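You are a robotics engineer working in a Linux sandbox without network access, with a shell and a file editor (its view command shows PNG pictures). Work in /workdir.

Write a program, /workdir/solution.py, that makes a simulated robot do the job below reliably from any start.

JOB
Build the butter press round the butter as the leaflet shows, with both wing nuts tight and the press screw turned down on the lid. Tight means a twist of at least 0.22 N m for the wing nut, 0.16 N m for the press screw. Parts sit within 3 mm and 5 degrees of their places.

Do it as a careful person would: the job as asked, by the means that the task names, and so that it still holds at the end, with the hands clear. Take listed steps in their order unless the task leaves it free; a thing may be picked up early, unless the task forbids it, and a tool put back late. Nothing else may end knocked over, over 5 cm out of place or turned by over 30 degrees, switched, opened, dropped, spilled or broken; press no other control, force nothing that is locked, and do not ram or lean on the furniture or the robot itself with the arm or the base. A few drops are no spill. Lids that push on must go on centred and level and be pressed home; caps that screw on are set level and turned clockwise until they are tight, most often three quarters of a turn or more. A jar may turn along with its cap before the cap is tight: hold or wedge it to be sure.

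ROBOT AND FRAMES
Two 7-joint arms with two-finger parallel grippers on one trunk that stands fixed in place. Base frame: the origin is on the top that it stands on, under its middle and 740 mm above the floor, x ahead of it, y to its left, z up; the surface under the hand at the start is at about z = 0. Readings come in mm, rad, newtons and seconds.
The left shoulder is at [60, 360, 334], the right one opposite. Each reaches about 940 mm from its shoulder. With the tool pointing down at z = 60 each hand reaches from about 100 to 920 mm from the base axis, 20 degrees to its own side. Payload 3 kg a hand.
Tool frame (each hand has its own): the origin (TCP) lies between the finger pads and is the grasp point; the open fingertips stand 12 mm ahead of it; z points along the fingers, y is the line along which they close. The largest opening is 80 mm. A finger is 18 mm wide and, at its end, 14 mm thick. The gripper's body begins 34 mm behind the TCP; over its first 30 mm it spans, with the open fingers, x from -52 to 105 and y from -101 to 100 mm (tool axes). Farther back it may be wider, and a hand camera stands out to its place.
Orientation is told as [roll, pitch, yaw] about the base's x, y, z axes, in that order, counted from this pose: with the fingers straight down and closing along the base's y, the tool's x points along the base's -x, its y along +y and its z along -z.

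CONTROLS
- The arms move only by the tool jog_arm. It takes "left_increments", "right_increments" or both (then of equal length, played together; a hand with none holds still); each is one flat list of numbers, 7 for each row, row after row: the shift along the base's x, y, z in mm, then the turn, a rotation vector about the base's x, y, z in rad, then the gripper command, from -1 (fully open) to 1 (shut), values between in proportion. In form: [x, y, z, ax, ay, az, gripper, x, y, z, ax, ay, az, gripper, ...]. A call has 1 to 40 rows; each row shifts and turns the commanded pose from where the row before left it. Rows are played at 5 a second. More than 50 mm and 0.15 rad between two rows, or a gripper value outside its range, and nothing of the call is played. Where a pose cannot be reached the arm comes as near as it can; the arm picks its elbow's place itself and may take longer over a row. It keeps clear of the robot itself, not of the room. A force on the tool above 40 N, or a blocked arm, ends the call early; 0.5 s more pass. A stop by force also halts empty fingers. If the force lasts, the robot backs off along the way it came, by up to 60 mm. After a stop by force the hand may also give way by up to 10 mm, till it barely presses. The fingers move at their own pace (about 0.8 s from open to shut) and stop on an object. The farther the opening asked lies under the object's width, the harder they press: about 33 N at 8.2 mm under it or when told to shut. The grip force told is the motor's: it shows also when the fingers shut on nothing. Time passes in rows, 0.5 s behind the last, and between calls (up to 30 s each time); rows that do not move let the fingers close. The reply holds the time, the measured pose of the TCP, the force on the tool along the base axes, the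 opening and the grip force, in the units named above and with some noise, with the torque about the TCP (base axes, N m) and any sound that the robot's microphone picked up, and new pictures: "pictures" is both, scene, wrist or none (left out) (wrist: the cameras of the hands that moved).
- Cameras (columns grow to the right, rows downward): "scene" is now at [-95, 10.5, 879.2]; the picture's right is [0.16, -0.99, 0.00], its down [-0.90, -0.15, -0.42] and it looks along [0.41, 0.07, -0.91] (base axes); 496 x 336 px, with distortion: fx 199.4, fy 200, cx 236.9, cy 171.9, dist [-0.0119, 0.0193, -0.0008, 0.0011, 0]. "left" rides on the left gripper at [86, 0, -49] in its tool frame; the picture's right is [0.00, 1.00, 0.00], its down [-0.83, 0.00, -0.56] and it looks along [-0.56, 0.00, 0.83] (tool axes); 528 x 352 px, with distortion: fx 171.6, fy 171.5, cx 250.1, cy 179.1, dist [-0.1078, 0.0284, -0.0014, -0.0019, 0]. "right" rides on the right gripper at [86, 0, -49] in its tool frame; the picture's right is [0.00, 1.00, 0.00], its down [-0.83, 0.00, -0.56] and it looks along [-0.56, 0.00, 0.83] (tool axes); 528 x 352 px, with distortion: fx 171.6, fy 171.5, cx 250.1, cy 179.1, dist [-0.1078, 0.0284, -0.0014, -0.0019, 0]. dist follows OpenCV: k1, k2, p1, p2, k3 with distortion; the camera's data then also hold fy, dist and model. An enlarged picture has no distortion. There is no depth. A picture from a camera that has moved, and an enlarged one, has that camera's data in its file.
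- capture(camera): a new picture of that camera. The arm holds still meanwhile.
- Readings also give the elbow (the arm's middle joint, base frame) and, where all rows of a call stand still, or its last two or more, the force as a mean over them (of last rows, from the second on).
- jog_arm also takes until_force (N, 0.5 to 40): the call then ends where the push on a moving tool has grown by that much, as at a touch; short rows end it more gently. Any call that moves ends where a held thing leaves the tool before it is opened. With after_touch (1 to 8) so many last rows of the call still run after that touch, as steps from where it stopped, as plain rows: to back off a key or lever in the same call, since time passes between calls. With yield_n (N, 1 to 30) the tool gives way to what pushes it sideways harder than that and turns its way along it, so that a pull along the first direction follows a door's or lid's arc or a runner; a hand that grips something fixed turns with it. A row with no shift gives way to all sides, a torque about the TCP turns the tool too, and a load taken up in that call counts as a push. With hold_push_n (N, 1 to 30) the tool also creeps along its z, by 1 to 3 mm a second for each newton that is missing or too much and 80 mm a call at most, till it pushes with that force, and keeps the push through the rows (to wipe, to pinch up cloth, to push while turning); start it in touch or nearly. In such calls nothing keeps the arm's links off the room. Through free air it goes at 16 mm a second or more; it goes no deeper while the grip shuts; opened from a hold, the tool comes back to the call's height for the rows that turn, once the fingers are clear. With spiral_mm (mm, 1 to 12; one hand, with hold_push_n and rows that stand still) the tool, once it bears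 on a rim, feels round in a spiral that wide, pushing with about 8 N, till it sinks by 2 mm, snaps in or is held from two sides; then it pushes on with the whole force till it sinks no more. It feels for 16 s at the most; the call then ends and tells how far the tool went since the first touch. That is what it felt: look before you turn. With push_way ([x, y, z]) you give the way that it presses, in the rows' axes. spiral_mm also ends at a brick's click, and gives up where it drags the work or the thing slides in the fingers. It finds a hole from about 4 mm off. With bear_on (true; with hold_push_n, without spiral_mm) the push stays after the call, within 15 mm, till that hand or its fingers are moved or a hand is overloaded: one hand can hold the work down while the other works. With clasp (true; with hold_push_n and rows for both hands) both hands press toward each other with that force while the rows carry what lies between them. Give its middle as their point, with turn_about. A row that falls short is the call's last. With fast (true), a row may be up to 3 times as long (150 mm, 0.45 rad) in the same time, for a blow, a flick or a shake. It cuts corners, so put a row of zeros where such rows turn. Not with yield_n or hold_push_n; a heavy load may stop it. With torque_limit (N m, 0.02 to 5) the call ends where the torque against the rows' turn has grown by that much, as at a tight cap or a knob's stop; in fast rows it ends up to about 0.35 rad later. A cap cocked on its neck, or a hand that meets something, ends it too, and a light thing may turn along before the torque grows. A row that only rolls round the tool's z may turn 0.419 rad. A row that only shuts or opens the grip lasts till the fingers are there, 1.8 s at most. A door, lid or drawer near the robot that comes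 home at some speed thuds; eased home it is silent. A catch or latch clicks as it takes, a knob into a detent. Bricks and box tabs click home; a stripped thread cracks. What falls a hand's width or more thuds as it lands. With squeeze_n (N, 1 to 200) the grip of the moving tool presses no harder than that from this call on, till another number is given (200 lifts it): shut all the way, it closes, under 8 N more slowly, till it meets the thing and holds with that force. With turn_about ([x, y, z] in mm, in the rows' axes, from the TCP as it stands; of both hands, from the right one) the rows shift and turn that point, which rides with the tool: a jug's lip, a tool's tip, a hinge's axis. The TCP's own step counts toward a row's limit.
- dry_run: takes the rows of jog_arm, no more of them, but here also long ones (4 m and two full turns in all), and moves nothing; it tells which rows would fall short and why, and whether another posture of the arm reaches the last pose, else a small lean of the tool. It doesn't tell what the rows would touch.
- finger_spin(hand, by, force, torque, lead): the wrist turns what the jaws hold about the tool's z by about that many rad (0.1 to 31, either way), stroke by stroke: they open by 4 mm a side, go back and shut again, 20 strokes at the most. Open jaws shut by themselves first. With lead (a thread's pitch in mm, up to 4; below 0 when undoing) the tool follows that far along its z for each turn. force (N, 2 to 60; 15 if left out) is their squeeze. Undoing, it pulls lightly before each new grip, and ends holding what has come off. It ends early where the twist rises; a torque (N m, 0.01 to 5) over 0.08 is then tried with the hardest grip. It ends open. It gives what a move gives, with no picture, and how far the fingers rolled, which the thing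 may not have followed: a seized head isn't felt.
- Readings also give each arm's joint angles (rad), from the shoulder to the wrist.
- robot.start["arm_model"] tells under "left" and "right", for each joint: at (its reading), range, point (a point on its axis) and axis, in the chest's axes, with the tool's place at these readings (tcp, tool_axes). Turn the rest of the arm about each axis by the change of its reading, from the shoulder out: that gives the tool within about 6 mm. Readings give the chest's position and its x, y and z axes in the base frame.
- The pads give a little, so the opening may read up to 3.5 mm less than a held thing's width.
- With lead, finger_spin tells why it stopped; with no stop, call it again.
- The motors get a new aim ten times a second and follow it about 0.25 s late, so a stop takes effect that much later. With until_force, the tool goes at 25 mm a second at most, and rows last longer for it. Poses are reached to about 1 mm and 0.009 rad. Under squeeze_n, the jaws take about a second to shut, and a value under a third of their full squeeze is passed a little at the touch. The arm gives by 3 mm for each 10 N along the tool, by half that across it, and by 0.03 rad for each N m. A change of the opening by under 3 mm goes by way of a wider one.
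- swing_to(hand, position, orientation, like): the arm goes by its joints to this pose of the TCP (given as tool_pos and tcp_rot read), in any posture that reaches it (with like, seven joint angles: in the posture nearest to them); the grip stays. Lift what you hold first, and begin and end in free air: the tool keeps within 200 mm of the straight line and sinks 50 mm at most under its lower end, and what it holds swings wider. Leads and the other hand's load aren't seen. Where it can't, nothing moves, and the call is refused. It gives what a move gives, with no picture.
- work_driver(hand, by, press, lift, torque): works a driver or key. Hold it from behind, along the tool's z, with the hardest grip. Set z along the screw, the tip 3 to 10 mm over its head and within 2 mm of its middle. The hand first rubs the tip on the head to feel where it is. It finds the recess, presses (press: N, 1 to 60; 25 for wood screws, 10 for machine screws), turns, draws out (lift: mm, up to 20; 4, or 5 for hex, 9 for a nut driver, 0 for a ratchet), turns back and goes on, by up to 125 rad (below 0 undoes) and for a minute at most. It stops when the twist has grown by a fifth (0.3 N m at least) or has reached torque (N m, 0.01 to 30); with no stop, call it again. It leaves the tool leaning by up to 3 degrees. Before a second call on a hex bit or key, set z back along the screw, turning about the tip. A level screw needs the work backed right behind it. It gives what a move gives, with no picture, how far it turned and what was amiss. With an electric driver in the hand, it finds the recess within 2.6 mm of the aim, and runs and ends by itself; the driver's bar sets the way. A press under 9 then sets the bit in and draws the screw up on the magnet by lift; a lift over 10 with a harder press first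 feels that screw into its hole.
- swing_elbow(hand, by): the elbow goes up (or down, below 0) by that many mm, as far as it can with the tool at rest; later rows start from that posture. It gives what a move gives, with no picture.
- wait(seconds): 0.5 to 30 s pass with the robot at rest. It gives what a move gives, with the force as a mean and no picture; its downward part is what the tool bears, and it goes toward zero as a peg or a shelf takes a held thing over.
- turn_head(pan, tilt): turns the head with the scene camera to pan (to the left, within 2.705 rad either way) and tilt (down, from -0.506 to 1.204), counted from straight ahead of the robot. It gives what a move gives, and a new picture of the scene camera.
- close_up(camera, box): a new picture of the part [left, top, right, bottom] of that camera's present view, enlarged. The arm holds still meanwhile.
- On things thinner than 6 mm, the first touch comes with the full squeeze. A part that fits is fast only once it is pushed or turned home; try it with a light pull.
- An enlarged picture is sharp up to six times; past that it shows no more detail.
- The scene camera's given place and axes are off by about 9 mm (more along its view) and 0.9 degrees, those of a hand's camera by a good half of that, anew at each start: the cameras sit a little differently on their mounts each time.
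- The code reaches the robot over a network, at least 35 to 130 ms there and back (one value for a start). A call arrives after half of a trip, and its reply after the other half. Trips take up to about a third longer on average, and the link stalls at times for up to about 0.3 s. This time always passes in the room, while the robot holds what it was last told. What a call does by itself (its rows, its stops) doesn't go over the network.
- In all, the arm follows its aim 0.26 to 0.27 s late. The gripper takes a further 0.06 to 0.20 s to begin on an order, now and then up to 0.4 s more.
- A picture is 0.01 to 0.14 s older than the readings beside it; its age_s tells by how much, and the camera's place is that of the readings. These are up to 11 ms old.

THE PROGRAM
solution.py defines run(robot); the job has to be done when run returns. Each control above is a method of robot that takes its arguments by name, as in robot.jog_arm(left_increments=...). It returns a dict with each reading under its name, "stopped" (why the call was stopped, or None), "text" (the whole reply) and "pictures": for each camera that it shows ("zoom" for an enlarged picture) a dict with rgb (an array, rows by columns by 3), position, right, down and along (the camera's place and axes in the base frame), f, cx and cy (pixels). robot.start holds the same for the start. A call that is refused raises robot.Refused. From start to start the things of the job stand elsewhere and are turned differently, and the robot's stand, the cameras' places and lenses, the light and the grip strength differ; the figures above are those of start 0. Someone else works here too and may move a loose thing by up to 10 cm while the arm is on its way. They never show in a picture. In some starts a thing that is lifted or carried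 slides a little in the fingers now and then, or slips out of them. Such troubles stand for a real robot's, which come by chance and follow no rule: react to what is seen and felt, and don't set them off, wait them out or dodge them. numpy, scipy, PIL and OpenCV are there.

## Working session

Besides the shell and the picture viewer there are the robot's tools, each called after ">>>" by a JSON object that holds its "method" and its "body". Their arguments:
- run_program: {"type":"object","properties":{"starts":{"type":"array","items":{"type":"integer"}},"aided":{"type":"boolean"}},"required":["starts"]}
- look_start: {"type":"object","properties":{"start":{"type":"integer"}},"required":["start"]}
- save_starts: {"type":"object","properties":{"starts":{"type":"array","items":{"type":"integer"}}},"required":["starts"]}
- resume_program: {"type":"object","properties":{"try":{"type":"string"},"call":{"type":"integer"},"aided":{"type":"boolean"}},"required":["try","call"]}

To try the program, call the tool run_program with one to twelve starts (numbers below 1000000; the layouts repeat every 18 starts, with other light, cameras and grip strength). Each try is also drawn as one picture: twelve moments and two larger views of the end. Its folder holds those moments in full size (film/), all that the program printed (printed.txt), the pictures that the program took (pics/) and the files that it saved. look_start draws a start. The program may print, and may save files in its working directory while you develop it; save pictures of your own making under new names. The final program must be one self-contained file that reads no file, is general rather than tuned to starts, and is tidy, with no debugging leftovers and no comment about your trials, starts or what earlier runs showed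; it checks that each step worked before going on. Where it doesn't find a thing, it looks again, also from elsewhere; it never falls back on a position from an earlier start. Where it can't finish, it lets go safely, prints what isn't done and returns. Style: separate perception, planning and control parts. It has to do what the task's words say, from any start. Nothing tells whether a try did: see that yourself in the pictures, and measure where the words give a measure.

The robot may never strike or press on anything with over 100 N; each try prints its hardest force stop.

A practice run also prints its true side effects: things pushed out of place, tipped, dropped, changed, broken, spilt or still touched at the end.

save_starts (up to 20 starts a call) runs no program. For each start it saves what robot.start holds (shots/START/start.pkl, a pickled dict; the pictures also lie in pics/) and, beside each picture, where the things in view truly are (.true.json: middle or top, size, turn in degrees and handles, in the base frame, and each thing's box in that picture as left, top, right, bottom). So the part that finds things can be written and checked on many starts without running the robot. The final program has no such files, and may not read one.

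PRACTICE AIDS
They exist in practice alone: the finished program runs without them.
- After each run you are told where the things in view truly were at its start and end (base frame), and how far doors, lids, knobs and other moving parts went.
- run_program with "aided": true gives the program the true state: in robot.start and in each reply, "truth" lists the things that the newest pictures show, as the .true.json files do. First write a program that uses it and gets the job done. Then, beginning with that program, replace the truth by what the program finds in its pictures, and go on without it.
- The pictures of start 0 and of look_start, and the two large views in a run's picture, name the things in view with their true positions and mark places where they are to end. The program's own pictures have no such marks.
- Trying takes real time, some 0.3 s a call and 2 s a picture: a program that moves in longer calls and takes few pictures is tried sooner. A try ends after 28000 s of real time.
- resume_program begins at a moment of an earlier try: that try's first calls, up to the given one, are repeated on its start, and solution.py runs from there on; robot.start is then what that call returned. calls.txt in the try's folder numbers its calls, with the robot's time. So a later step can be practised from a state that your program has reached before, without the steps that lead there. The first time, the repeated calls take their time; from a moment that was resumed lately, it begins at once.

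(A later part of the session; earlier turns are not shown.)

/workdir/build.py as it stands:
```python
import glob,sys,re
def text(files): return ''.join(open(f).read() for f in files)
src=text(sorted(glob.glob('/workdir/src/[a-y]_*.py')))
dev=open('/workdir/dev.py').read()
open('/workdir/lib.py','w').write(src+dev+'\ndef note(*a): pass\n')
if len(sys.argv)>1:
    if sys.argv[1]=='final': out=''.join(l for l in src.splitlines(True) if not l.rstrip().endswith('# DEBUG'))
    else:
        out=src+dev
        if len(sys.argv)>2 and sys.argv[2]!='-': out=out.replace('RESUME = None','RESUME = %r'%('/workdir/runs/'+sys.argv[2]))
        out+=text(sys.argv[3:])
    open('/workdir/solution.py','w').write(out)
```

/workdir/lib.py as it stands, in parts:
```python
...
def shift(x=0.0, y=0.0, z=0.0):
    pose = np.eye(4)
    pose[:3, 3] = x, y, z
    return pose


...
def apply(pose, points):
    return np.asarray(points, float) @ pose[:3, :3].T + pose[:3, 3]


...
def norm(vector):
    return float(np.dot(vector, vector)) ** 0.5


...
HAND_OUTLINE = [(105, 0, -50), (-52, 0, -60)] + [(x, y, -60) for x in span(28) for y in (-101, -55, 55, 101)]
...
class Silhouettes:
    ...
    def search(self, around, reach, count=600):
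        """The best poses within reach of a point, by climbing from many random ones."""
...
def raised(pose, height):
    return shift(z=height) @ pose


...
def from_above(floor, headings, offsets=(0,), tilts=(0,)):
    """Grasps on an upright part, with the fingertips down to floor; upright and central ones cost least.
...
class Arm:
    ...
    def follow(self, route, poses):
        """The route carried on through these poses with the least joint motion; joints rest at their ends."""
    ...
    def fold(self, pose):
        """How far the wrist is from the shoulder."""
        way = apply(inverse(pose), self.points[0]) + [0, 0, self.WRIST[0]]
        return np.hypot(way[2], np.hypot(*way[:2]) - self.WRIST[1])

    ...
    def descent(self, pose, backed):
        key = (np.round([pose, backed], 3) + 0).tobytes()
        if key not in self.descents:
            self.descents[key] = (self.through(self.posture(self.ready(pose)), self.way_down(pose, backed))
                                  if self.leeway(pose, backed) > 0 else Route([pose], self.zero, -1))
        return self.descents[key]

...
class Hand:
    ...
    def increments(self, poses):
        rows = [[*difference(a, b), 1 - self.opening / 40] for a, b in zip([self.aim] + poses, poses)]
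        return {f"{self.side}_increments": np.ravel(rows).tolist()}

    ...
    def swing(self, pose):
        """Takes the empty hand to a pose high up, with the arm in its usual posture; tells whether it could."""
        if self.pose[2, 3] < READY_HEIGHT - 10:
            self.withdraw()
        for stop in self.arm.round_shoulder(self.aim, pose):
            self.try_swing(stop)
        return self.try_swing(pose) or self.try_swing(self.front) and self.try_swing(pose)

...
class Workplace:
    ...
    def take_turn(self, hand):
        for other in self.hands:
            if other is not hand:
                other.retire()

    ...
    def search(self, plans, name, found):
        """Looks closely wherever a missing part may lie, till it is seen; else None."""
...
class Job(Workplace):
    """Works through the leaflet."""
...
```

>>> {"method": "run_program", "body": {"starts": [330,331,332,333,334,335,336,337,338,339,340,341], "aided": true}}

```text
start 330: the program ran to its end; ended at 1238 s after 647 calls; force stops 0; side effects: none; picture: runs/051_start330/film.png
truly, at the start (base frame, mm): press board middle [309.0, 47.0, 79.0], turned -103.0 degrees; pattern plate middle [275.0, 315.0, 9.0], turned -112.0 degrees; butter block middle [280.0, 465.0, 24.0], turned -99.0 degrees; long mould side middle [404.0, 392.0, 45.0], turned -96.0 degrees; short mould end middle [449.0, -144.0, 40.0], turned -95.0 degrees; brass clamp middle [273.0, -125.0, 18.0], turned -95.0 degrees; long mould side middle [456.0, 387.0, 45.0], turned -96.0 degrees; short mould end middle [444.0, -204.0, 40.0], turned -95.0 degrees; brass clamp middle [250.0, -164.0, 18.0], turned -90.0 degrees; pressing lid middle [343.0, -242.0, 17.0], turned -84.0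 degrees; crossbar middle [462.0, 57.0, 11.0], turned -95.0 degrees; wing nut middle [140.0, -167.0, 11.0], turned -127.0 degrees; wing nut middle [390.0, -337.0, 11.0], turned -93.0 degrees; press screw middle [440.0, -261.0, 44.0], turned -95.0 degrees; leaflet middle [622.0, -7.0, 133.0], turned -87.0 degrees; holding block middle [444.0, -204.0, 12.0], turned -95.0 degrees
truly, at the end (base frame, mm): press board middle [308.0, 47.0, 79.0], turned -103.0 degrees; long mould side middle [275.0, 55.0, 55.0], turned -102.0 degrees; short mould end middle [320.0, 102.0, 60.0], turned -103.0 degrees; brass clamp middle [293.0, -21.0, 82.0], turned 78.0 degrees; long mould side middle [342.0, 39.0, 55.0], turned 77.0 degrees; short mould end middle [296.0, -8.0, 60.0], turned -103.0 degrees; brass clamp middle [323.0, 116.0, 82.0], turned -103.0 degrees; pressing lid middle [308.0, 47.0, 97.0], turned -102.0 degrees; crossbar middle [308.0, 47.0, 137.0], turned -102.0 degrees; wing nut middle [332.0, 153.0, 157.0], turned -85.0 degrees; wing nut middle [285.0, -58.0, 157.0], turned -83.0 degrees; press screw middle [308.0, 47.0, 150.0], turned -98.0 degrees
Trouble: the clamp has shifted in the fingers.
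Trouble: the crossbar is not where it was.

start 331: the program ran to its end; ended at 1149 s after 585 calls; force stops 0; side effects: none; picture: runs/051_start331/film.png
truly, at the start (base frame, mm): press board middle [338.0, 33.0, 79.0], turned -90.0 degrees; pattern plate middle [157.0, 219.0, 9.0], turned -126.0 degrees; butter block middle [230.0, 475.0, 24.0], turned -98.0 degrees; long mould side middle [421.0, 366.0, 45.0], turned -64.0 degrees; short mould end middle [473.0, -176.0, 40.0], turned -107.0 degrees; brass clamp middle [170.0, -48.0, 18.0], turned -61.0 degrees; long mould side middle [468.0, 389.0, 45.0], turned -64.0 degrees; short mould end middle [455.0, -233.0, 40.0], turned -107.0 degrees; brass clamp middle [223.0, -140.0, 18.0], turned -93.0 degrees; pressing lid middle [332.0, -206.0, 17.0], turned -101.0 degrees; crossbar middle [475.0, 35.0, 11.0], turned -94.0 degrees; wing nut middle [145.0, -147.0, 11.0], turned -95.0 degrees; wing nut middle [245.0, -358.0, 11.0], turned -73.0 degrees; press screw middle [438.0, -289.0, 44.0], turned -107.0 degrees; leaflet middle [638.0, 70.0, 133.0], turned -90.0 degrees; holding block middle [455.0, -233.0, 12.0], turned -107.0 degrees
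truly, at the end (base frame, mm): press board middle [338.0, 33.0, 79.0], turned -91.0 degrees; long mould side middle [373.0, 33.0, 55.0], turned 89.0 degrees; short mould end middle [338.0, -23.0, 60.0], turned -91.0 degrees; brass clamp middle [339.0, 103.0, 82.0], turned -91.0 degrees; long mould side middle [304.0, 34.0, 55.0], turned -91.0 degrees; short mould end middle [339.0, 89.0, 60.0], turned -91.0 degrees; brass clamp middle [337.0, -37.0, 82.0], turned -91.0 degrees; pressing lid middle [339.0, 33.0, 97.0], turned -91.0 degrees; crossbar middle [338.0, 33.0, 137.0], turned -91.0 degrees; wing nut middle [337.0, -75.0, 157.0], turned -68.0 degrees; wing nut middle [339.0, 141.0, 157.0], turned -78.0 degrees; press screw middle [338.0, 33.0, 150.0], turned -82.0 degrees

start 332: the program ran to its end; ended at 1528 s after 775 calls; force stops 0; side effects: none; picture: runs/051_start332/film.png
truly, at the start (base frame, mm): press board middle [328.0, 73.0, 79.0], turned -94.0 degrees; pattern plate middle [160.0, 188.0, 9.0], turned -97.0 degrees; butter block middle [320.0, 437.0, 24.0], turned -69.0 degrees; long mould side middle [437.0, 345.0, 45.0], turned -86.0 degrees; short mould end middle [453.0, -178.0, 40.0], turned -87.0 degrees; brass clamp middle [191.0, -117.0, 18.0], turned -70.0 degrees; long mould side middle [489.0, 349.0, 45.0], turned -86.0 degrees; short mould end middle [457.0, -237.0, 40.0], turned -87.0 degrees; brass clamp middle [330.0, -115.0, 18.0], turned -101.0 degrees; pressing lid middle [334.0, -201.0, 17.0], turned -93.0 degrees; crossbar middle [476.0, -2.0, 11.0], turned -77.0 degrees; wing nut middle [144.0, -248.0, 11.0], turned -66.0 degrees; wing nut middle [244.0, -320.0, 11.0], turned -121.0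 degrees; press screw middle [460.0, -295.0, 44.0], turned -87.0 degrees; leaflet middle [638.0, 70.0, 133.0], turned -90.0 degrees; grooved block middle [463.0, 347.0, 9.0], turned -86.0 degrees
truly, at the end (base frame, mm): press board middle [329.0, 73.0, 79.0], turned -94.0 degrees; butter block middle [330.0, 72.0, 60.0], turned 85.0 degrees; long mould side middle [364.0, 69.0, 55.0], turned 86.0 degrees; short mould end middle [325.0, 16.0, 60.0], turned -95.0 degrees; brass clamp middle [335.0, 142.0, 82.0], turned -95.0 degrees; long mould side middle [295.0, 75.0, 55.0], turned -94.0 degrees; short mould end middle [334.0, 128.0, 60.0], turned -95.0 degrees; brass clamp middle [324.0, 2.0, 82.0], turned -95.0 degrees; pressing lid middle [330.0, 72.0, 97.0], turned -95.0 degrees; crossbar middle [329.0, 72.0, 137.0], turned -95.0 degrees; wing nut middle [321.0, -35.0, 157.0], turned -75.0 degrees; wing nut middle [338.0, 180.0, 157.0], turned -126.0 degrees; press screw middle [329.0, 72.0, 150.0], turned -90.0 degrees
Trouble: the crossbar is not where it was.
Trouble: the part slipped out of the fingers.

start 333: the program ran to its end; ended at 1027 s after 546 calls; force stops 0; side effects: none; picture: runs/051_start333/film.png
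truly, at the start (base frame, mm): press board middle [328.0, 64.0, 79.0], turned -84.0 degrees; pattern plate middle [269.0, 327.0, 9.0], turned -116.0 degrees; butter block middle [255.0, 477.0, 24.0], turned -112.0 degrees; long mould side middle [435.0, 385.0, 45.0], turned -61.0 degrees; short mould end middle [463.0, -197.0, 40.0], turned -78.0 degrees; brass clamp middle [180.0, -98.0, 18.0], turned -88.0 degrees; long mould side middle [481.0, 410.0, 45.0], turned -61.0 degrees; short mould end middle [476.0, -255.0, 40.0], turned -78.0 degrees; brass clamp middle [341.0, -195.0, 18.0], turned -83.0 degrees; pressing lid middle [353.0, -286.0, 17.0], turned -91.0 degrees; crossbar middle [477.0, -3.0, 11.0], turned -98.0 degrees; wing nut middle [217.0, -234.0, 11.0], turned -103.0 degrees; wing nut middle [276.0, -277.0, 11.0], turned -102.0 degrees; press screw middle [488.0, -312.0, 44.0], turned -78.0 degrees; leaflet middle [638.0, 70.0, 133.0], turned -90.0 degrees; grooved block middle [458.0, 398.0, 9.0], turned -61.0 degrees
truly, at the end (base frame, mm): press board middle [328.0, 64.0, 79.0], turned -84.0 degrees; long mould side middle [362.0, 68.0, 55.0], turned 96.0 degrees; short mould end middle [322.0, 121.0, 60.0], turned -84.0 degrees; brass clamp middle [336.0, -6.0, 82.0], turned -84.0 degrees; long mould side middle [293.0, 61.0, 55.0], turned -84.0 degrees; short mould end middle [334.0, 9.0, 60.0], turned -84.0 degrees; brass clamp middle [320.0, 134.0, 82.0], turned -85.0 degrees; pressing lid middle [328.0, 64.0, 97.0], turned -84.0 degrees; crossbar middle [329.0, 63.0, 137.0], turned -84.0 degrees; wing nut middle [317.0, 172.0, 157.0], turned -65.0 degrees; wing nut middle [339.0, -43.0, 157.0], turned -65.0 degrees; press screw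 middle [329.0, 63.0, 150.0], turned -78.0 degrees

start 334: the program ran to its end; ended at 1112 s after 585 calls; force stops 0; side effects: none; picture: runs/051_start334/film.png
truly, at the start (base frame, mm): press board middle [315.0, 60.0, 79.0], turned -98.0 degrees; pattern plate middle [155.0, 179.0, 9.0], turned -78.0 degrees; butter block middle [289.0, 459.0, 24.0], turned -116.0 degrees; long mould side middle [425.0, 355.0, 45.0], turned -82.0 degrees; short mould end middle [461.0, -193.0, 40.0], turned -95.0 degrees; brass clamp middle [354.0, -124.0, 18.0], turned -109.0 degrees; long mould side middle [476.0, 362.0, 45.0], turned -82.0 degrees; short mould end middle [456.0, -253.0, 40.0], turned -95.0 degrees; brass clamp middle [224.0, -131.0, 18.0], turned -104.0 degrees; pressing lid middle [336.0, -286.0, 17.0], turned -98.0 degrees; crossbar middle [473.0, 9.0, 11.0], turned -96.0 degrees; wing nut middle [187.0, -265.0, 11.0], turned -59.0 degrees; wing nut middle [234.0, -273.0, 11.0], turned -104.0 degrees; press screw middle [450.0, -310.0, 44.0], turned -95.0 degrees; grooved block middle [450.0, 358.0, 9.0], turned -82.0 degrees; leaflet middle [638.0, 70.0, 133.0], turned -90.0 degrees
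truly, at the end (base frame, mm): press board middle [314.0, 60.0, 79.0], turned -98.0 degrees; long mould side middle [348.0, 55.0, 55.0], turned 81.0 degrees; short mould end middle [306.0, 4.0, 60.0], turned -99.0 degrees; brass clamp middle [304.0, -10.0, 82.0], turned -99.0 degrees; long mould side middle [280.0, 65.0, 55.0], turned -99.0 degrees; short mould end middle [323.0, 116.0, 60.0], turned -99.0 degrees; brass clamp middle [325.0, 129.0, 82.0], turned 81.0 degrees; pressing lid middle [315.0, 59.0, 97.0], turned -99.0 degrees; crossbar middle [314.0, 60.0, 137.0], turned -99.0 degrees; wing nut middle [298.0, -47.0, 157.0], turned -33.0 degrees; wing nut middle [330.0, 167.0, 157.0], turned -80.0 degrees; press screw middle [314.0, 60.0, 150.0], turned -93.0 degrees
Trouble: the fingers did not get the lid.

start 335: the program ran to its end; ended at 781 s after 398 calls; force stops 6, the hardest at 64 N; side effects: none; picture: runs/051_start335/film.png
truly, at the start (base frame, mm): press board middle [312.0, 38.0, 79.0], turned -88.0 degrees; pattern plate middle [162.0, 231.0, 9.0], turned -111.0 degrees; butter block middle [245.0, 459.0, 24.0], turned -78.0 degrees; long mould side middle [427.0, 370.0, 45.0], turned -72.0 degrees; short mould end middle [461.0, -213.0, 40.0], turned -87.0 degrees; brass clamp middle [277.0, -131.0, 18.0], turned -90.0 degrees; long mould side middle [477.0, 386.0, 45.0], turned -72.0 degrees; short mould end middle [464.0, -273.0, 40.0], turned -87.0 degrees; brass clamp middle [312.0, -192.0, 18.0], turned -90.0 degrees; pressing lid middle [338.0, -288.0, 17.0], turned -93.0 degrees; crossbar middle [464.0, 110.0, 11.0], turned -92.0 degrees; wing nut middle [211.0, -275.0, 11.0], turned -102.0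 degrees; wing nut middle [271.0, -340.0, 11.0], turned -86.0 degrees; press screw middle [467.0, -331.0, 44.0], turned -87.0 degrees; holding block middle [464.0, -273.0, 12.0], turned -87.0 degrees; leaflet middle [638.0, 70.0, 133.0], turned -90.0 degrees
truly, at the end (base frame, mm): press board middle [312.0, 38.0, 79.0], turned -88.0 degrees; long mould side middle [347.0, 40.0, 55.0], turned 92.0 degrees; short mould end middle [315.0, -18.0, 60.0], turned -88.0 degrees; brass clamp middle [310.0, 107.0, 82.0], turned -88.0 degrees; long mould side middle [278.0, 37.0, 55.0], turned -88.0 degrees; short mould end middle [310.0, 95.0, 60.0], turned -88.0 degrees; brass clamp middle [316.0, -32.0, 82.0], turned -88.0 degrees; pressing lid middle [312.0, 37.0, 97.0], turned -88.0 degrees; crossbar middle [475.0, 60.0, 11.0], turned -95.0 degrees; wing nut middle [211.0, -275.0, 11.0], turned -102.0 degrees; wing nut middle [271.0, -340.0, 11.0], turned -86.0 degrees; press screw middle [467.0, -331.0, 44.0], turned -87.0 degrees; leaflet middle [638.0, 70.0, 133.0], turned -90.0 degrees; iron crank middle [59.0, -742.0, 17.0], turned -90.0 degrees
Trouble: the fingers met something beside the crossbar.
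Trouble: the hand met something on its way.
Trouble: the hand met something on its way.
Trouble: the hand met something on its way.
Trouble: the hand met something on its way.
Trouble: the hand met something on its way.
FAILED Blocked('the hand met something on its way')
Trouble on leaving: the hand met something on its way.

start 336: the program ran to its end; ended at 1134 s after 601 calls; force stops 0; side effects: none; picture: runs/051_start336/film.png
truly, at the start (base frame, mm): press board middle [271.0, 67.0, 79.0], turned -104.0 degrees; pattern plate middle [215.0, 288.0, 9.0], turned -128.0 degrees; butter block middle [239.0, 474.0, 24.0], turned -73.0 degrees; long mould side middle [413.0, 338.0, 45.0], turned -110.0 degrees; short mould end middle [474.0, -168.0, 40.0], turned -100.0 degrees; brass clamp middle [216.0, -133.0, 18.0], turned -98.0 degrees; long mould side middle [461.0, 320.0, 45.0], turned -110.0 degrees; short mould end middle [464.0, -228.0, 40.0], turned -100.0 degrees; brass clamp middle [183.0, -180.0, 18.0], turned -95.0 degrees; pressing lid middle [319.0, -257.0, 17.0], turned -86.0 degrees; crossbar middle [455.0, 80.0, 11.0], turned -101.0 degrees; wing nut middle [157.0, -242.0, 11.0], turned -96.0 degrees; wing nut middle [340.0, -354.0, 11.0], turned -79.0 degrees; press screw middle [454.0, -285.0, 44.0], turned -100.0 degrees; holding block middle [464.0, -228.0, 12.0], turned -100.0 degrees; leaflet middle [638.0, 70.0, 133.0], turned -90.0 degrees
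truly, at the end (base frame, mm): press board middle [270.0, 67.0, 79.0], turned -104.0 degrees; long mould side middle [237.0, 75.0, 55.0], turned -104.0 degrees; short mould end middle [284.0, 122.0, 60.0], turned -104.0 degrees; brass clamp middle [253.0, -2.0, 82.0], turned -104.0 degrees; long mould side middle [304.0, 59.0, 55.0], turned 76.0 degrees; short mould end middle [257.0, 12.0, 60.0], turned 76.0 degrees; brass clamp middle [287.0, 135.0, 82.0], turned -105.0 degrees; pressing lid middle [271.0, 67.0, 97.0], turned -104.0 degrees; crossbar middle [270.0, 68.0, 137.0], turned -105.0 degrees; wing nut middle [297.0, 172.0, 157.0], turned -132.0 degrees; wing nut middle [243.0, -38.0, 157.0], turned -84.0 degrees; press screw middle [270.0, 68.0, 150.0], turned -99.0 degrees

start 337: the program ran to its end; ended at 1569 s after 849 calls; force stops 1, the hardest at 40 N; side effects: none; picture: runs/051_start337/film.png
truly, at the start (base frame, mm): press board middle [342.0, 79.0, 79.0], turned -92.0 degrees; pattern plate middle [162.0, 211.0, 9.0], turned -105.0 degrees; butter block middle [275.0, 442.0, 24.0], turned -100.0 degrees; long mould side middle [432.0, 398.0, 45.0], turned -100.0 degrees; short mould end middle [448.0, -178.0, 40.0], turned -88.0 degrees; brass clamp middle [194.0, -95.0, 18.0], turned -93.0 degrees; long mould side middle [483.0, 388.0, 45.0], turned -100.0 degrees; short mould end middle [451.0, -238.0, 40.0], turned -88.0 degrees; brass clamp middle [229.0, -165.0, 18.0], turned -108.0 degrees; pressing lid middle [340.0, -311.0, 17.0], turned -109.0 degrees; crossbar middle [492.0, 35.0, 11.0], turned -97.0 degrees; wing nut middle [203.0, -238.0, 11.0], turned -88.0 degrees; wing nut middle [260.0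, -325.0, 11.0], turned -115.0 degrees; press screw middle [453.0, -296.0, 44.0], turned -88.0 degrees; grooved block middle [457.0, 393.0, 9.0], turned -100.0 degrees; leaflet middle [638.0, 70.0, 133.0], turned -90.0 degrees
truly, at the end (base frame, mm): press board middle [342.0, 79.0, 79.0], turned -92.0 degrees; long mould side middle [307.0, 81.0, 55.0], turned -93.0 degrees; short mould end middle [339.0, 23.0, 60.0], turned -93.0 degrees; brass clamp middle [346.0, 150.0, 82.0], turned -93.0 degrees; long mould side middle [376.0, 78.0, 55.0], turned 87.0 degrees; short mould end middle [344.0, 136.0, 60.0], turned -92.0 degrees; brass clamp middle [339.0, 10.0, 82.0], turned -93.0 degrees; pressing lid middle [343.0, 79.0, 97.0], turned -93.0 degrees; crossbar middle [342.0, 79.0, 137.0], turned -92.0 degrees; wing nut middle [346.0, 187.0, 157.0], turned -72.0 degrees; wing nut middle [337.0, -29.0, 157.0], turned 149.0 degrees; press screw middle [342.0, 79.0, 150.0], turned -90.0 degrees
Trouble: the butter has shifted in the fingers.
Trouble: the nut is not where it was.
Trouble: the part slipped out of the fingers.
Trouble: the nut has shifted in the fingers.

start 338: the program ran to its end; ended at 1339 s after 705 calls; force stops 0; side effects: none; picture: runs/051_start338/film.png
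truly, at the start (base frame, mm): press board middle [301.0, 50.0, 79.0], turned -71.0 degrees; pattern plate middle [179.0, 279.0, 9.0], turned -115.0 degrees; butter block middle [258.0, 458.0, 24.0], turned -112.0 degrees; long mould side middle [401.0, 424.0, 45.0], turned -102.0 degrees; short mould end middle [463.0, -210.0, 40.0], turned -87.0 degrees; brass clamp middle [298.0, -132.0, 18.0], turned -99.0 degrees; long mould side middle [452.0, 413.0, 45.0], turned -102.0 degrees; short mould end middle [466.0, -270.0, 40.0], turned -87.0 degrees; brass clamp middle [256.0, -190.0, 18.0], turned -86.0 degrees; pressing lid middle [326.0, -280.0, 17.0], turned -90.0 degrees; crossbar middle [470.0, -12.0, 11.0], turned -87.0 degrees; wing nut middle [196.0, -140.0, 11.0], turned -113.0 degrees; wing nut middle [167.0, -223.0, 11.0], turned -54.0 degrees; press screw middle [469.0, -328.0, 44.0], turned -87.0 degrees; leaflet middle [619.0, 70.0, 133.0], turned -87.0 degrees; grooved block middle [427.0, 419.0, 9.0], turned -102.0 degrees
truly, at the end (base frame, mm): press board middle [299.0, 49.0, 79.0], turned -72.0 degrees; long mould side middle [267.0, 39.0, 55.0], turned -72.0 degrees; short mould end middle [282.0, 103.0, 60.0], turned -72.0 degrees; brass clamp middle [321.0, -16.0, 82.0], turned -72.0 degrees; long mould side middle [332.0, 60.0, 55.0], turned 108.0 degrees; short mould end middle [316.0, -4.0, 60.0], turned -72.0 degrees; brass clamp middle [278.0, 116.0, 82.0], turned -72.0 degrees; pressing lid middle [299.0, 50.0, 97.0], turned -72.0 degrees; crossbar middle [299.0, 50.0, 137.0], turned 108.0 degrees; wing nut middle [333.0, -53.0, 157.0], turned -129.0 degrees; wing nut middle [266.0, 152.0, 157.0], turned 158.0 degrees; press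 screw middle [299.0, 50.0, 150.0], turned 147.0 degrees
Trouble: the crossbar is not where it was.
Trouble: the press is not where it was.
Trouble: the crossbar is not where it was.

start 339: the program ran to its end; ended at 1369 s after 691 calls; force stops 0; side effects: none; picture: runs/051_start339/film.png
truly, at the start (base frame, mm): press board middle [294.0, 45.0, 79.0], turned -88.0 degrees; pattern plate middle [193.0, 299.0, 9.0], turned -68.0 degrees; butter block middle [298.0, 456.0, 24.0], turned -96.0 degrees; long mould side middle [399.0, 377.0, 45.0], turned -87.0 degrees; short mould end middle [472.0, -157.0, 40.0], turned -99.0 degrees; brass clamp middle [339.0, -139.0, 18.0], turned -85.0 degrees; long mould side middle [451.0, 380.0, 45.0], turned -87.0 degrees; short mould end middle [462.0, -216.0, 40.0], turned -99.0 degrees; brass clamp middle [228.0, -187.0, 18.0], turned -102.0 degrees; pressing lid middle [348.0, -255.0, 17.0], turned -96.0 degrees; crossbar middle [457.0, 143.0, 11.0], turned -94.0 degrees; wing nut middle [150.0, -245.0, 11.0], turned -105.0 degrees; wing nut middle [259.0, -333.0, 11.0], turned -82.0 degrees; press screw middle [453.0, -274.0, 44.0], turned -99.0 degrees; leaflet middle [638.0, 70.0, 133.0], turned -90.0 degrees; holding block middle [462.0, -216.0, 12.0], turned -99.0 degrees
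truly, at the end (base frame, mm): press board middle [294.0, 45.0, 79.0], turned -87.0 degrees; short mould end middle [292.0, 101.0, 60.0], turned -87.0 degrees; brass clamp middle [291.0, 115.0, 82.0], turned -87.0 degrees; long mould side middle [260.0, 43.0, 55.0], turned -87.0 degrees; short mould end middle [297.0, -12.0, 60.0], turned -87.0 degrees; brass clamp middle [298.0, -26.0, 82.0], turned -87.0 degrees; pressing lid middle [294.0, 45.0, 97.0], turned -87.0 degrees; crossbar middle [295.0, 44.0, 137.0], turned -87.0 degrees; wing nut middle [300.0, -63.0, 157.0], turned -156.0 degrees; wing nut middle [289.0, 153.0, 157.0], turned -14.0 degrees; press screw middle [295.0, 44.0, 150.0], turned -84.0 degrees
Trouble: the part slipped out of the fingers.

start 340: the program ran to its end; ended at 1182 s after 613 calls; force stops 0; side effects: none; picture: runs/051_start340/film.png
truly, at the start (base frame, mm): press board middle [283.0, 49.0, 79.0], turned -65.0 degrees; pattern plate middle [242.0, 287.0, 9.0], turned -100.0 degrees; butter block middle [243.0, 478.0, 24.0], turned -121.0 degrees; long mould side middle [388.0, 319.0, 45.0], turned -94.0 degrees; short mould end middle [469.0, -199.0, 40.0], turned -74.0 degrees; brass clamp middle [263.0, -136.0, 18.0], turned -91.0 degrees; long mould side middle [439.0, 315.0, 45.0], turned -94.0 degrees; short mould end middle [486.0, -257.0, 40.0], turned -74.0 degrees; brass clamp middle [350.0, -188.0, 18.0], turned -87.0 degrees; pressing lid middle [357.0, -318.0, 17.0], turned -114.0 degrees; crossbar middle [456.0, 20.0, 11.0], turned -89.0 degrees; wing nut middle [246.0, -256.0, 11.0], turned -117.0 degrees; wing nut middle [156.0, -231.0, 11.0], turned -114.0 degrees; press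 screw middle [502.0, -312.0, 44.0], turned -74.0 degrees; leaflet middle [617.0, 126.0, 133.0], turned -89.0 degrees; grooved block middle [413.0, 317.0, 9.0], turned -94.0 degrees
truly, at the end (base frame, mm): press board middle [282.0, 48.0, 79.0], turned -64.0 degrees; long mould side middle [252.0, 33.0, 55.0], turned -64.0 degrees; short mould end middle [307.0, -3.0, 60.0], turned -64.0 degrees; brass clamp middle [252.0, 111.0, 82.0], turned -64.0 degrees; long mould side middle [314.0, 63.0, 55.0], turned 116.0 degrees; short mould end middle [259.0, 98.0, 60.0], turned 116.0 degrees; brass clamp middle [314.0, -16.0, 82.0], turned -64.0 degrees; pressing lid middle [283.0, 47.0, 97.0], turned -64.0 degrees; crossbar middle [283.0, 48.0, 137.0], turned -64.0 degrees; wing nut middle [329.0, -49.0, 157.0], turned -88.0 degrees; wing nut middle [235.0, 145.0, 157.0], turned -134.0 degrees; press screw middle [283.0, 48.0, 150.0], turned -52.0 degrees
Trouble: the part slipped out of the fingers.
Trouble: the part slipped out of the fingers.

start 341: the program ran to its end; ended at 376 s after 215 calls; force stops 0; side effects: none; picture: runs/051_start341/film.png
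truly, at the start (base frame, mm): press board middle [334.0, 89.0, 79.0], turned -90.0 degrees; pattern plate middle [194.0, 291.0, 9.0], turned -67.0 degrees; butter block middle [263.0, 479.0, 24.0], turned -113.0 degrees; long mould side middle [392.0, 342.0, 45.0], turned -85.0 degrees; short mould end middle [443.0, -121.0, 40.0], turned -73.0 degrees; brass clamp middle [193.0, -40.0, 18.0], turned -76.0 degrees; long mould side middle [444.0, 347.0, 45.0], turned -85.0 degrees; short mould end middle [460.0, -179.0, 40.0], turned -73.0 degrees; brass clamp middle [184.0, -178.0, 18.0], turned -121.0 degrees; pressing lid middle [323.0, -275.0, 17.0], turned -95.0 degrees; crossbar middle [442.0, 110.0, 11.0], turned -90.0 degrees; wing nut middle [188.0, -257.0, 11.0], turned -116.0 degrees; wing nut middle [222.0, -329.0, 11.0], turned -90.0 degrees; press screw middle [477.0, -234.0, 44.0], turned -73.0 degrees; holding block middle [460.0, -179.0, 12.0], turned -73.0 degrees; leaflet middle [638.0, 70.0, 133.0], turned -90.0 degrees
truly, at the end (base frame, mm): press board middle [334.0, 89.0, 79.0], turned -90.0 degrees; pattern plate middle [160.0, 355.0, 9.0], turned -68.0 degrees; butter block middle [263.0, 479.0, 24.0], turned -113.0 degrees; long mould side middle [392.0, 342.0, 45.0], turned -85.0 degrees; short mould end middle [443.0, -121.0, 40.0], turned -73.0 degrees; brass clamp middle [193.0, -40.0, 18.0], turned -76.0 degrees; long mould side middle [444.0, 347.0, 45.0], turned -85.0 degrees; short mould end middle [460.0, -179.0, 40.0], turned -73.0 degrees; brass clamp middle [184.0, -178.0, 18.0], turned -121.0 degrees; pressing lid middle [323.0, -275.0, 17.0], turned -95.0 degrees; crossbar middle [442.0, 110.0, 11.0], turned -90.0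 degrees; wing nut middle [188.0, -257.0, 11.0], turned -116.0 degrees; wing nut middle [222.0, -329.0, 11.0], turned -90.0 degrees; press screw middle [477.0, -234.0, 44.0], turned -73.0 degrees
Trouble: the plate is not where it was.
Trouble: no hand can bring the plate to its place.
Trouble: no hand can bring the plate to its place.
Trouble: no hand can bring the plate to its place.
Trouble: no hand can bring the plate to its place.
Trouble: no hand can bring the plate to its place.
FAILED Trouble('no hand can bring the plate to its place')
```

```bash
cd /workdir && ./lg 051_start335 0 200 170 | grep -E "crossbar|TROUBLE" | head -20; echo; ./lg 051_start335 350 9999 230 | tail -40; ls runs/051_start335/film runs/051_start335/*.pkl | tr '\n' ' '
```

```text
  78  159.3 plan crossbar left drag 0.92 [0 0 32.0] 0 0.80 [455.8 144.9] 
  80  163.1 close look 0.70 [0.37 1.07] <crossbar [465.1 109.9 0] 87.8 err [1.13 -0.06 -1] -0.2 t0> v80
  89  176.1 close look 0.65 [1.28 0.73] <crossbar [457.3 145.3 0] 84.8 err [1.31 0.31 -1] -0.2 t0> v89

 355  693.3 locate 0.30 0.63 <crossbar [477.8 52.7 -1.18] 85.0 err [0.56 -0.22 -2.18] -0.0 t0> [0 -0.02 1] v349 v352 v355
 357  703.3 plan crossbar left drag 2.61 [-19.3 -13.5 32.9] 0 0.86 [464.2 85.1] 
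 359  706.3 close look 0.68 [0.67 0.32] <crossbar [478.2 53.1 0] 85.1 err [1.23 0.10 -1] 0.1 t0> v359
 362  712.9 dragged [-0.34 -1.08 -0.18](-2 -3 2) [0.80 -2 5.5] 0.20
 383  752.0 refound dish None
 392  768.5 locate 0.29 0.62 <crossbar [475.6 59.2 -1.38] 85.0 err [0.60 -0.76 -2.38] -0.0 t0> [0 0 1] v386 v389 v392
 393  774.8 swing left [-167.5 499.5 46.6](24 -20 -2743) [0.98 0.46 -0.03 -0.43 0.02 -0.05 -2.59]
 393  774.8 swing stopped stopped (left hand): the force on the tool passed its limit at 40 N (the readings are from after the stop); the commanded pose is now the measured one [637.3 110.5 373.4] [0.43 0.21 -0.03 1.69 0.02 1.22 -
 393  774.8 TROUBLE the hand met something on its way [[637.3 110.5 373.4]]
 394  776.1 swing left [-208.9 554.6 45.9](-8 32 -2602) [1.13 0.48 -0.02 -0.46 -0.02 -0.01 -2.57]
 394  776.1 swing stopped stopped (left hand): the force on the tool passed its limit at 48 N (the readings are from after the stop); the commanded pose is now the measured one [637.6 112.7 374.1] [0.43 0.23 -0.02 1.66 -0.02 1.26 
 394  776.1 TROUBLE the hand met something on its way [[637.6 112.7 374.1]]
 395  777.4 swing left [-208.6 552.8 45.2](-44 91 -2595) [1.13 0.50 -0.02 -0.49 -0.06 0.04 -2.55]
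 395  777.4 swing stopped stopped (left hand): the force on the tool passed its limit at 58 N (the readings are from after the stop); the commanded pose is now the measured one [636.8 115.1 374.8] [0.44 0.24 -0.02 1.63 -0.06 1.31 
 395  777.4 TROUBLE the hand met something on its way [[636.8 115.1 374.8]]
 396  778.7 swing left [-207.7 552.8 45.4](-66 130 -2611) [1.14 0.51 -0.02 -0.51 -0.09 0.07 -2.52]
 396  778.7 swing stopped stopped (left hand): the force on the tool passed its limit at 56 N (the readings are from after the stop); the commanded pose is now the measured one [635.4 115.7 374.6] [0.44 0.26 -0.02 1.61 -0.09 1.34 
 396  778.7 TROUBLE the hand met something on its way [[635.4 115.7 374.6]]
 397  780.0 swing left [-206.5 554.4 46.3](-103 192 -2599) [1.15 0.53 -0.01 -0.54 -0.13 0.11 -2.51]
 397  780.0 swing stopped stopped (left hand): the force on the tool passed its limit at 64 N (the readings are from after the stop); the commanded pose is now the measured one [634.2 114.1 373.7] [0.45 0.28 -0.01 1.58 -0.13 1.39 
 397  780.0 TROUBLE the hand met something on its way [[634.2 114.1 373.7]]
<run_path>.Blocked: the hand met something on its way
 398  781.3 swing left [-205.8 552.7 47.1](-116 218 -2616) [1.15 0.54 -0.01 -0.55 -0.14 0.13 -2.48]
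 398  781.3 swing stopped stopped (left hand): the force on the tool passed its limit at 55 N (the readings are from after the stop); the commanded pose is now the measured one [634.0 115.2 372.9] [0.45 0.28 -0.01 1.57 -0.14 1.41 
 398  781.3 END 892.5 39.0
runs/051_start335/state128.pkl runs/051_start335/state157.pkl runs/051_start335/state183.pkl runs/051_start335/state208.pkl runs/051_start335/state234.pkl runs/051_start335/state259.pkl runs/051_start335/state284.pkl runs/051_start335/state317.pkl runs/051_start335/state37.pkl runs/051_start335/state89.pkl runs/051_start335/views.pkl  runs/051_start335/film: 00_0s.png 01_37s.png 02_65s.png 03_105s.png 04_148s.png 05_186s.png 06_262s.png 07_325s.png 08_447s.png 09_621s.png 10_692s.png 11_781s.png 
```

```bash
cd /workdir && ./lg 051_start341 30 110 230 | head -30; ls runs/051_start341/*.pkl
```

```text
  42   91.9 plan plate right drag 7.0 [-7.0 -12.1 31.3] 0.15 0.82 [248.5 299.6] 
  44   95.6 close look 0.80 [-0.65 -0.80] <plate [193.8 289.8 -0] 112.6 err [-0.19 -1.16 -0] -0.4 t0> v44
  46  100.2 TROUBLE the plate is not where it was [[207.5 287.2 22.9]]
  66  135.7 refused left [447.8 643.4 420.1] [102.1 507.3 346.1]
  68  138.1 refused left [479.5 299.9 400.3] [102.1 507.3 346.1]
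  74  148.6 locate 0.35 0.80 <plate [161.0 354.9 -1.07] -68.2 err [0.83 -0.10 -1.08] -0.2 t0> [0.01 0.02 1] v64 v71 v74
  76  159.8 dry left hand would fall short: row 14, 15, 16, 17, 18, 19, 20 (row 14: the arm would meet the robot's body; short by 20.0 mm and 0.0 rad; another posture of the arm reaches the last pose)
  76  159.8   no plate left 8.6 [23.2 -15.0 32.1] 1 0.14
  78  161.7 dry left hand would fall short: row 17, 18 (row 17: the arm would meet the robot's body; short by 27.0 mm and 0.0 rad; another posture of the arm reaches the last pose)
  78  161.7   no plate left 10.4 [46.6 -7.3 33.0] 0.85 0.09
  80  163.6 dry left hand would fall short: row 19 (row 19: the arm would meet the robot's body; short by 16.0 mm and 0.0 rad; another posture of the arm reaches the last pose)
  80  163.6   no plate left 11.4 [46.6 -7.3 33.0] 0.85 0.11
  82  164.8 dry left hand would fall short: row 17, 18 (row 17: the arm would meet the robot's body; short by 6.0 mm and 0.0 rad; another posture of the arm reaches the last pose)
  82  164.8   no plate left 11.9 [18.9 -2.58 33.6] 0.85 0.05
  84  166.7 dry left hand would fall short: row 16, 17, 18 (row 16: the arm would meet the robot's body; short by 18.0 mm and 0.0 rad; another posture of the arm reaches the last pose)
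  84  166.7   no plate left 12.8 [18.9 -2.58 33.6] 0.85 0
  90  180.8 dry right hand would fall short: row 14, 15, 16, 17, 18 (row 14: the arm would meet the robot's body; short by 9.0 mm and 0.0 rad; another posture of the arm reaches the last pose)
  90  180.8   no plate right 23.1 [46.6 -7.3 32.5] 1 0.03
  92  182.1 dry right hand would fall short: row 15, 16, 17 (row 15: the arm would meet the robot's body; short by 8.0 mm and 0.0 rad; another posture of the arm reaches the last pose)
  92  182.1   no plate right 24.5 [47.8 10.5 33.5] 0.85 0.04
  92  182.1 TROUBLE no hand can bring the plate to its place [[380.1 314.7 330.1]]
 106  207.2 dry left hand would fall short: row 14, 15, 16, 17, 18, 19, 20 (row 14: the arm would meet the robot's body; short by 20.0 mm and 0.0 rad; another posture of the arm reaches the last pose)
 106  207.2   no plate left 8.8 [23.2 -15.0 32.1] 1 0.14
 108  209.1 dry left hand would fall short: row 17, 18 (row 17: the arm would meet the robot's body; short by 27.0 mm and 0.0 rad; another posture of the arm reaches the last pose)
 108  209.1   no plate left 10.6 [46.6 -7.3 33.0] 0.85 0.08
 110  211.0 dry left hand would fall short: row 18, 19 (row 18: the arm would meet the robot's body; short by 4.0 mm and 0.0 rad; another posture of the arm reaches the last pose)
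 110  211.0   no plate left 11.2 [46.6 -7.3 33.0] 0.85 0.10
runs/051_start341/state36.pkl
runs/051_start341/views.pkl
```

```bash
cd /workdir && cat > x16.py <<'E'
import re
def _work(self):
    col = np.array([60., 360., 0])
    for hand, ways in ((self.left, (0, -0.4, -0.9)), (self.right, (-0.4, -0.9))):
        self.take_turn(hand)
        for way in ways:
            out = np.array([np.cos(way), np.sin(way), 0])
            for tilt, off in ((-0.5, 0), (-0.25, 0), (0.6, 0), (0.85, 0), (1.0, 0), (1.1, 0), (0.85, -0.6), (1.0, -0.6), (1.0, 0.6), (-0.5, -0.6)):
                # camera toward the column for a positive tilt
                best = None
                for yaw in (way + off, way + off + np.pi):
                    tool = from_above(18, (yaw,), (0,), (tilt,))[0][1]
                    if tool[:3, 2] @ out < 0: best = tool
                poses = [shift(*(col + out * d)) @ best for d in range(230, 95, -5)]
                route = hand.arm.descent(poses[0], raised(poses[0], 12))
                if route.room < 0 or not hand.swing(route.poses[0]):
                    print(hand.side, way, tilt, off, 'no route'); continue
                rows = route.poses[::-int(np.ceil(len(route.poses) / 12))][::-1]
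                text = hand.robot.dry_run(**hand.increments(rows + poses))['text']
                m = re.search(r'row (\d+)', text)
                k = int(m.group(1)) - 1 - len(rows) if m and 'every row' not in text else len(poses)
                p = poses[min(max(k - 1, 0), len(poses) - 1)]
                gap = np.linalg.norm(apply(p, HAND_OUTLINE)[:, :2] - col[:2], axis=1)
                print(hand.side, way, tilt, off, 'last ok d', 235 - 5 * k, 'outline', gap.min().round(), gap.argmin(), 'fold', round(hand.arm.fold(p)), 'room', round(hand.arm.follow(route, poses[:max(k, 1)]).room, 2), re.sub(r'.*?\(row \d+: ', '', text)[:34])
Job.work = _work
E
python build.py dev - x16.py; ./lg 051_start335 317 356 200 | head -30
```

```text
 317  620.6 verify 0.83 [0.55 -1.33 -1.53] v317 <lid [313.2 35.9 78.5] 91.8 err [1.13 -0.89 -1.53] -0.2 t0>
 323  634.0 plan crossbar left fit 1.96 [15.0 0 20.5] 0 0.60 [312.6 37.4] 
 325  637.0 close look 0.58 [-1.17 -1.69] <crossbar [456.1 143.6 0] 85.3 err [0.14 -1.37 -1] 0.3 t0> v325
 327  640.1 met [0.03 0.62 11.7](2 -4 0) [-0.70 1 2]
 327  640.1 TROUBLE the fingers met something beside the crossbar [[457.4 159.2 32.2]]
 346  677.7 refound dish None
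 355  693.3 locate 0.30 0.63 <crossbar [477.8 52.7 -1.18] 85.0 err [0.56 -0.22 -2.18] -0.0 t0> [0 -0.02 1] v349 v352 v355
```

>>> {"method": "run_program", "body": {"starts": [341], "aided": true}}

```text
start 341: the program ran to its end; ended at 124 s after 93 calls; force stops 0; side effects: none; picture: runs/052_start341/film.png
truly, at the start (base frame, mm): press board middle [334.0, 89.0, 79.0], turned -90.0 degrees; pattern plate middle [194.0, 291.0, 9.0], turned -67.0 degrees; butter block middle [263.0, 479.0, 24.0], turned -113.0 degrees; long mould side middle [392.0, 342.0, 45.0], turned -85.0 degrees; short mould end middle [443.0, -121.0, 40.0], turned -73.0 degrees; brass clamp middle [193.0, -40.0, 18.0], turned -76.0 degrees; long mould side middle [444.0, 347.0, 45.0], turned -85.0 degrees; short mould end middle [460.0, -179.0, 40.0], turned -73.0 degrees; brass clamp middle [184.0, -178.0, 18.0], turned -121.0 degrees; pressing lid middle [323.0, -275.0, 17.0], turned -95.0 degrees; crossbar middle [442.0, 110.0, 11.0], turned -90.0 degrees; wing nut middle [188.0, -257.0, 11.0], turned -116.0 degrees; wing nut middle [222.0, -329.0, 11.0], turned -90.0 degrees; press screw middle [477.0, -234.0, 44.0], turned -73.0 degrees; holding block middle [460.0, -179.0, 12.0], turned -73.0 degrees; leaflet middle [638.0, 70.0, 133.0], turned -90.0 degrees
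truly, at the end (base frame, mm): press board middle [334.0, 89.0, 79.0], turned -90.0 degrees; pattern plate middle [194.0, 291.0, 9.0], turned -67.0 degrees; butter block middle [263.0, 479.0, 24.0], turned -113.0 degrees; long mould side middle [392.0, 342.0, 45.0], turned -85.0 degrees; short mould end middle [443.0, -121.0, 40.0], turned -73.0 degrees; brass clamp middle [193.0, -40.0, 18.0], turned -76.0 degrees; long mould side middle [444.0, 347.0, 45.0], turned -85.0 degrees; short mould end middle [460.0, -179.0, 40.0], turned -73.0 degrees; brass clamp middle [184.0, -178.0, 18.0], turned -121.0 degrees; pressing lid middle [323.0, -275.0, 17.0], turned -95.0 degrees; crossbar middle [442.0, 110.0, 11.0], turned -90.0 degrees; wing nut middle [188.0, -257.0, 11.0], turned -116.0 degrees; wing nut middle [222.0, -329.0, 11.0], turned -90.0 degrees; press screw middle [477.0, -234.0, 44.0], turned -73.0 degrees
01 joint 4 at its end (1 is at the sh
left -0.9 0.85 0 last ok d 130 outline 98.0 0 fold 249 room 0.22 the arm would meet the robot's bod
left -0.9 1.0 0 last ok d 115 outline 100.0 0 fold 269 room 0.34 the arm would meet the robot's bod
left -0.9 1.1 0 last ok d 110 outline 107.0 0 fold 287 room 0.45 the arm would meet the robot's bod
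left -0.9 0.85 -0.6 last ok d 140 outline 115.0 0 fold 245 room 0.23 the arm would meet the robot's bod
left -0.9 1.0 -0.6 last ok d 140 outline 128.0 0 fold 278 room 0.44 the arm would meet the robot's bod
left -0.9 1.0 0.6 last ok d 140 outline 128.0 0 fold 278 room 0.41 the arm would meet the robot's bod
left -0.9 -0.5 -0.6 no route
right -0.4 -0.5 0 last ok d 125 outline 108.0 1 fold 590 room 0.89 the arm would meet the robot's bod
right -0.4 -0.25 0 last ok d 145 outline 109.0 1 fold 589 room 0.91 the arm would meet the robot's bod
right -0.4 0.6 0 last ok d 155 outline 97.0 0 fold 589 room 0.43 the arm would meet the robot's bod
right -0.4 0.85 0 last ok d 130 outline 98.0 0 fold 596 room 0.46 the arm would meet the robot's bod
right -0.4 1.0 0 last ok d 115 outline 100.0 0 fold 602 room 0.45 the arm would meet the robot's bod
right -0.4 1.1 0 last ok d 110 outline 107.0 0 fold 608 room 0.46 the arm would meet the robot's bod
right -0.4 0.85 -0.6 last ok d 140 outline 115.0 0 fold 529 room 0.08 the arm would meet the robot's bod
right -0.4 1.0 -0.6 last ok d 140 outline 128.0 0 fold 528 room 0.07 the arm would meet the robot's bod
right -0.4 1.0 0.6 no route
right -0.4 -0.5 -0.6 last ok d 135 outline 118.0 4 fold 545 room 0.85 the arm would meet the robot's bod
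right -0.9 -0.5 0 last ok d 130 outline 113.0 1 fold 494 room 0.84 the arm would meet the robot's bod
right -0.9 -0.25 0 last ok d 145 outline 109.0 1 fold 505 room 0.82 the arm would meet the robot's bod
right -0.9 0.6 0 last ok d 155 outline 97.0 0 fold 474 room 0.2 the arm would meet the robot's bod
right -0.9 0.85 0 last ok d 130 outline 98.0 0 fold 481 room 0.19 the arm would meet the robot's bod
right -0.9 1.0 0 last ok d 115 outline 100.0 0 fold 489 room 0.18 the arm would meet the robot's bod
right -0.9 1.1 0 last ok d 110 outline 107.0 0 fold 493 room 0.19 the arm would meet the robot's bod
right -0.9 0.85 -0.6 no route
right -0.9 1.0 -0.6 no route
right -0.9 1.0 0.6 last ok d 140 outline 128.0 0 fold 554 room 0.54 the arm would meet the robot's bod
right -0.9 -0.5 -0.6 last ok d 135 outline 118.0 4 fold 471 room 0.08 the arm would meet the robot's bod
```

```bash
cd /workdir && head -24 runs/052_start341/printed.txt | cut -c1-120
```

```text
left 0 -0.5 0 last ok d 160 outline 143.0 1 fold 198 room -1 joint 4, 7 at its end (1 is at the
left 0 -0.25 0 no route
left 0 0.6 0 last ok d 155 outline 97.0 0 fold 215 room 0.01 joint 4 at its end (1 is at the sh
left 0 0.85 0 last ok d 130 outline 98.0 0 fold 249 room 0.22 the arm would meet the robot's bod
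left 0 1.0 0 last ok d 110 outline 95.0 0 fold 265 room 0.31 the arm would meet the robot's bod
left 0 1.1 0 last ok d 110 outline 107.0 0 fold 288 room 0.45 the arm would meet the robot's bod
left 0 0.85 -0.6 last ok d 140 outline 115.0 0 fold 245 room 0.22 the arm would meet the robot's bod
left 0 1.0 -0.6 last ok d 140 outline 128.0 0 fold 278 room 0.42 the arm would meet the robot's bod
left 0 1.0 0.6 last ok d 135 outline 123.0 0 fold 274 room 0.4 the arm would meet the robot's bod
left 0 -0.5 -0.6 no route
left -0.4 -0.5 0 last ok d 160 outline 143.0 1 fold 198 room -1 joint 4, 7 at its end (1 is at the
left -0.4 -0.25 0 no route
left -0.4 0.6 0 last ok d 155 outline 97.0 0 fold 215 room 0.01 joint 4 at its end (1 is at the sh
left -0.4 0.85 0 last ok d 130 outline 98.0 0 fold 249 room 0.22 the arm would meet the robot's bod
left -0.4 1.0 0 last ok d 115 outline 100.0 0 fold 269 room 0.34 the arm would meet the robot's bod
left -0.4 1.1 0 last ok d 110 outline 107.0 0 fold 287 room 0.45 the arm would meet the robot's bod
left -0.4 0.85 -0.6 last ok d 140 outline 115.0 0 fold 245 room 0.23 the arm would meet the robot's bod
left -0.4 1.0 -0.6 last ok d 140 outline 128.0 0 fold 278 room 0.43 the arm would meet the robot's bod
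left -0.4 1.0 0.6 last ok d 140 outline 128.0 0 fold 278 room 0.42 the arm would meet the robot's bod
left -0.4 -0.5 -0.6 no route
left -0.9 -0.5 0 last ok d 160 outline 143.0 1 fold 198 room -1 joint 4, 7 at its end (1 is at the
left -0.9 -0.25 0 no route
left -0.9 0.6 0 last ok d 155 outline 97.0 0 fold 215 room 0.01 joint 4 at its end (1 is at the sh
left -0.9 0.85 0 last ok d 130 outline 98.0 0 fold 249 room 0.22 the arm would meet the robot's bod
```

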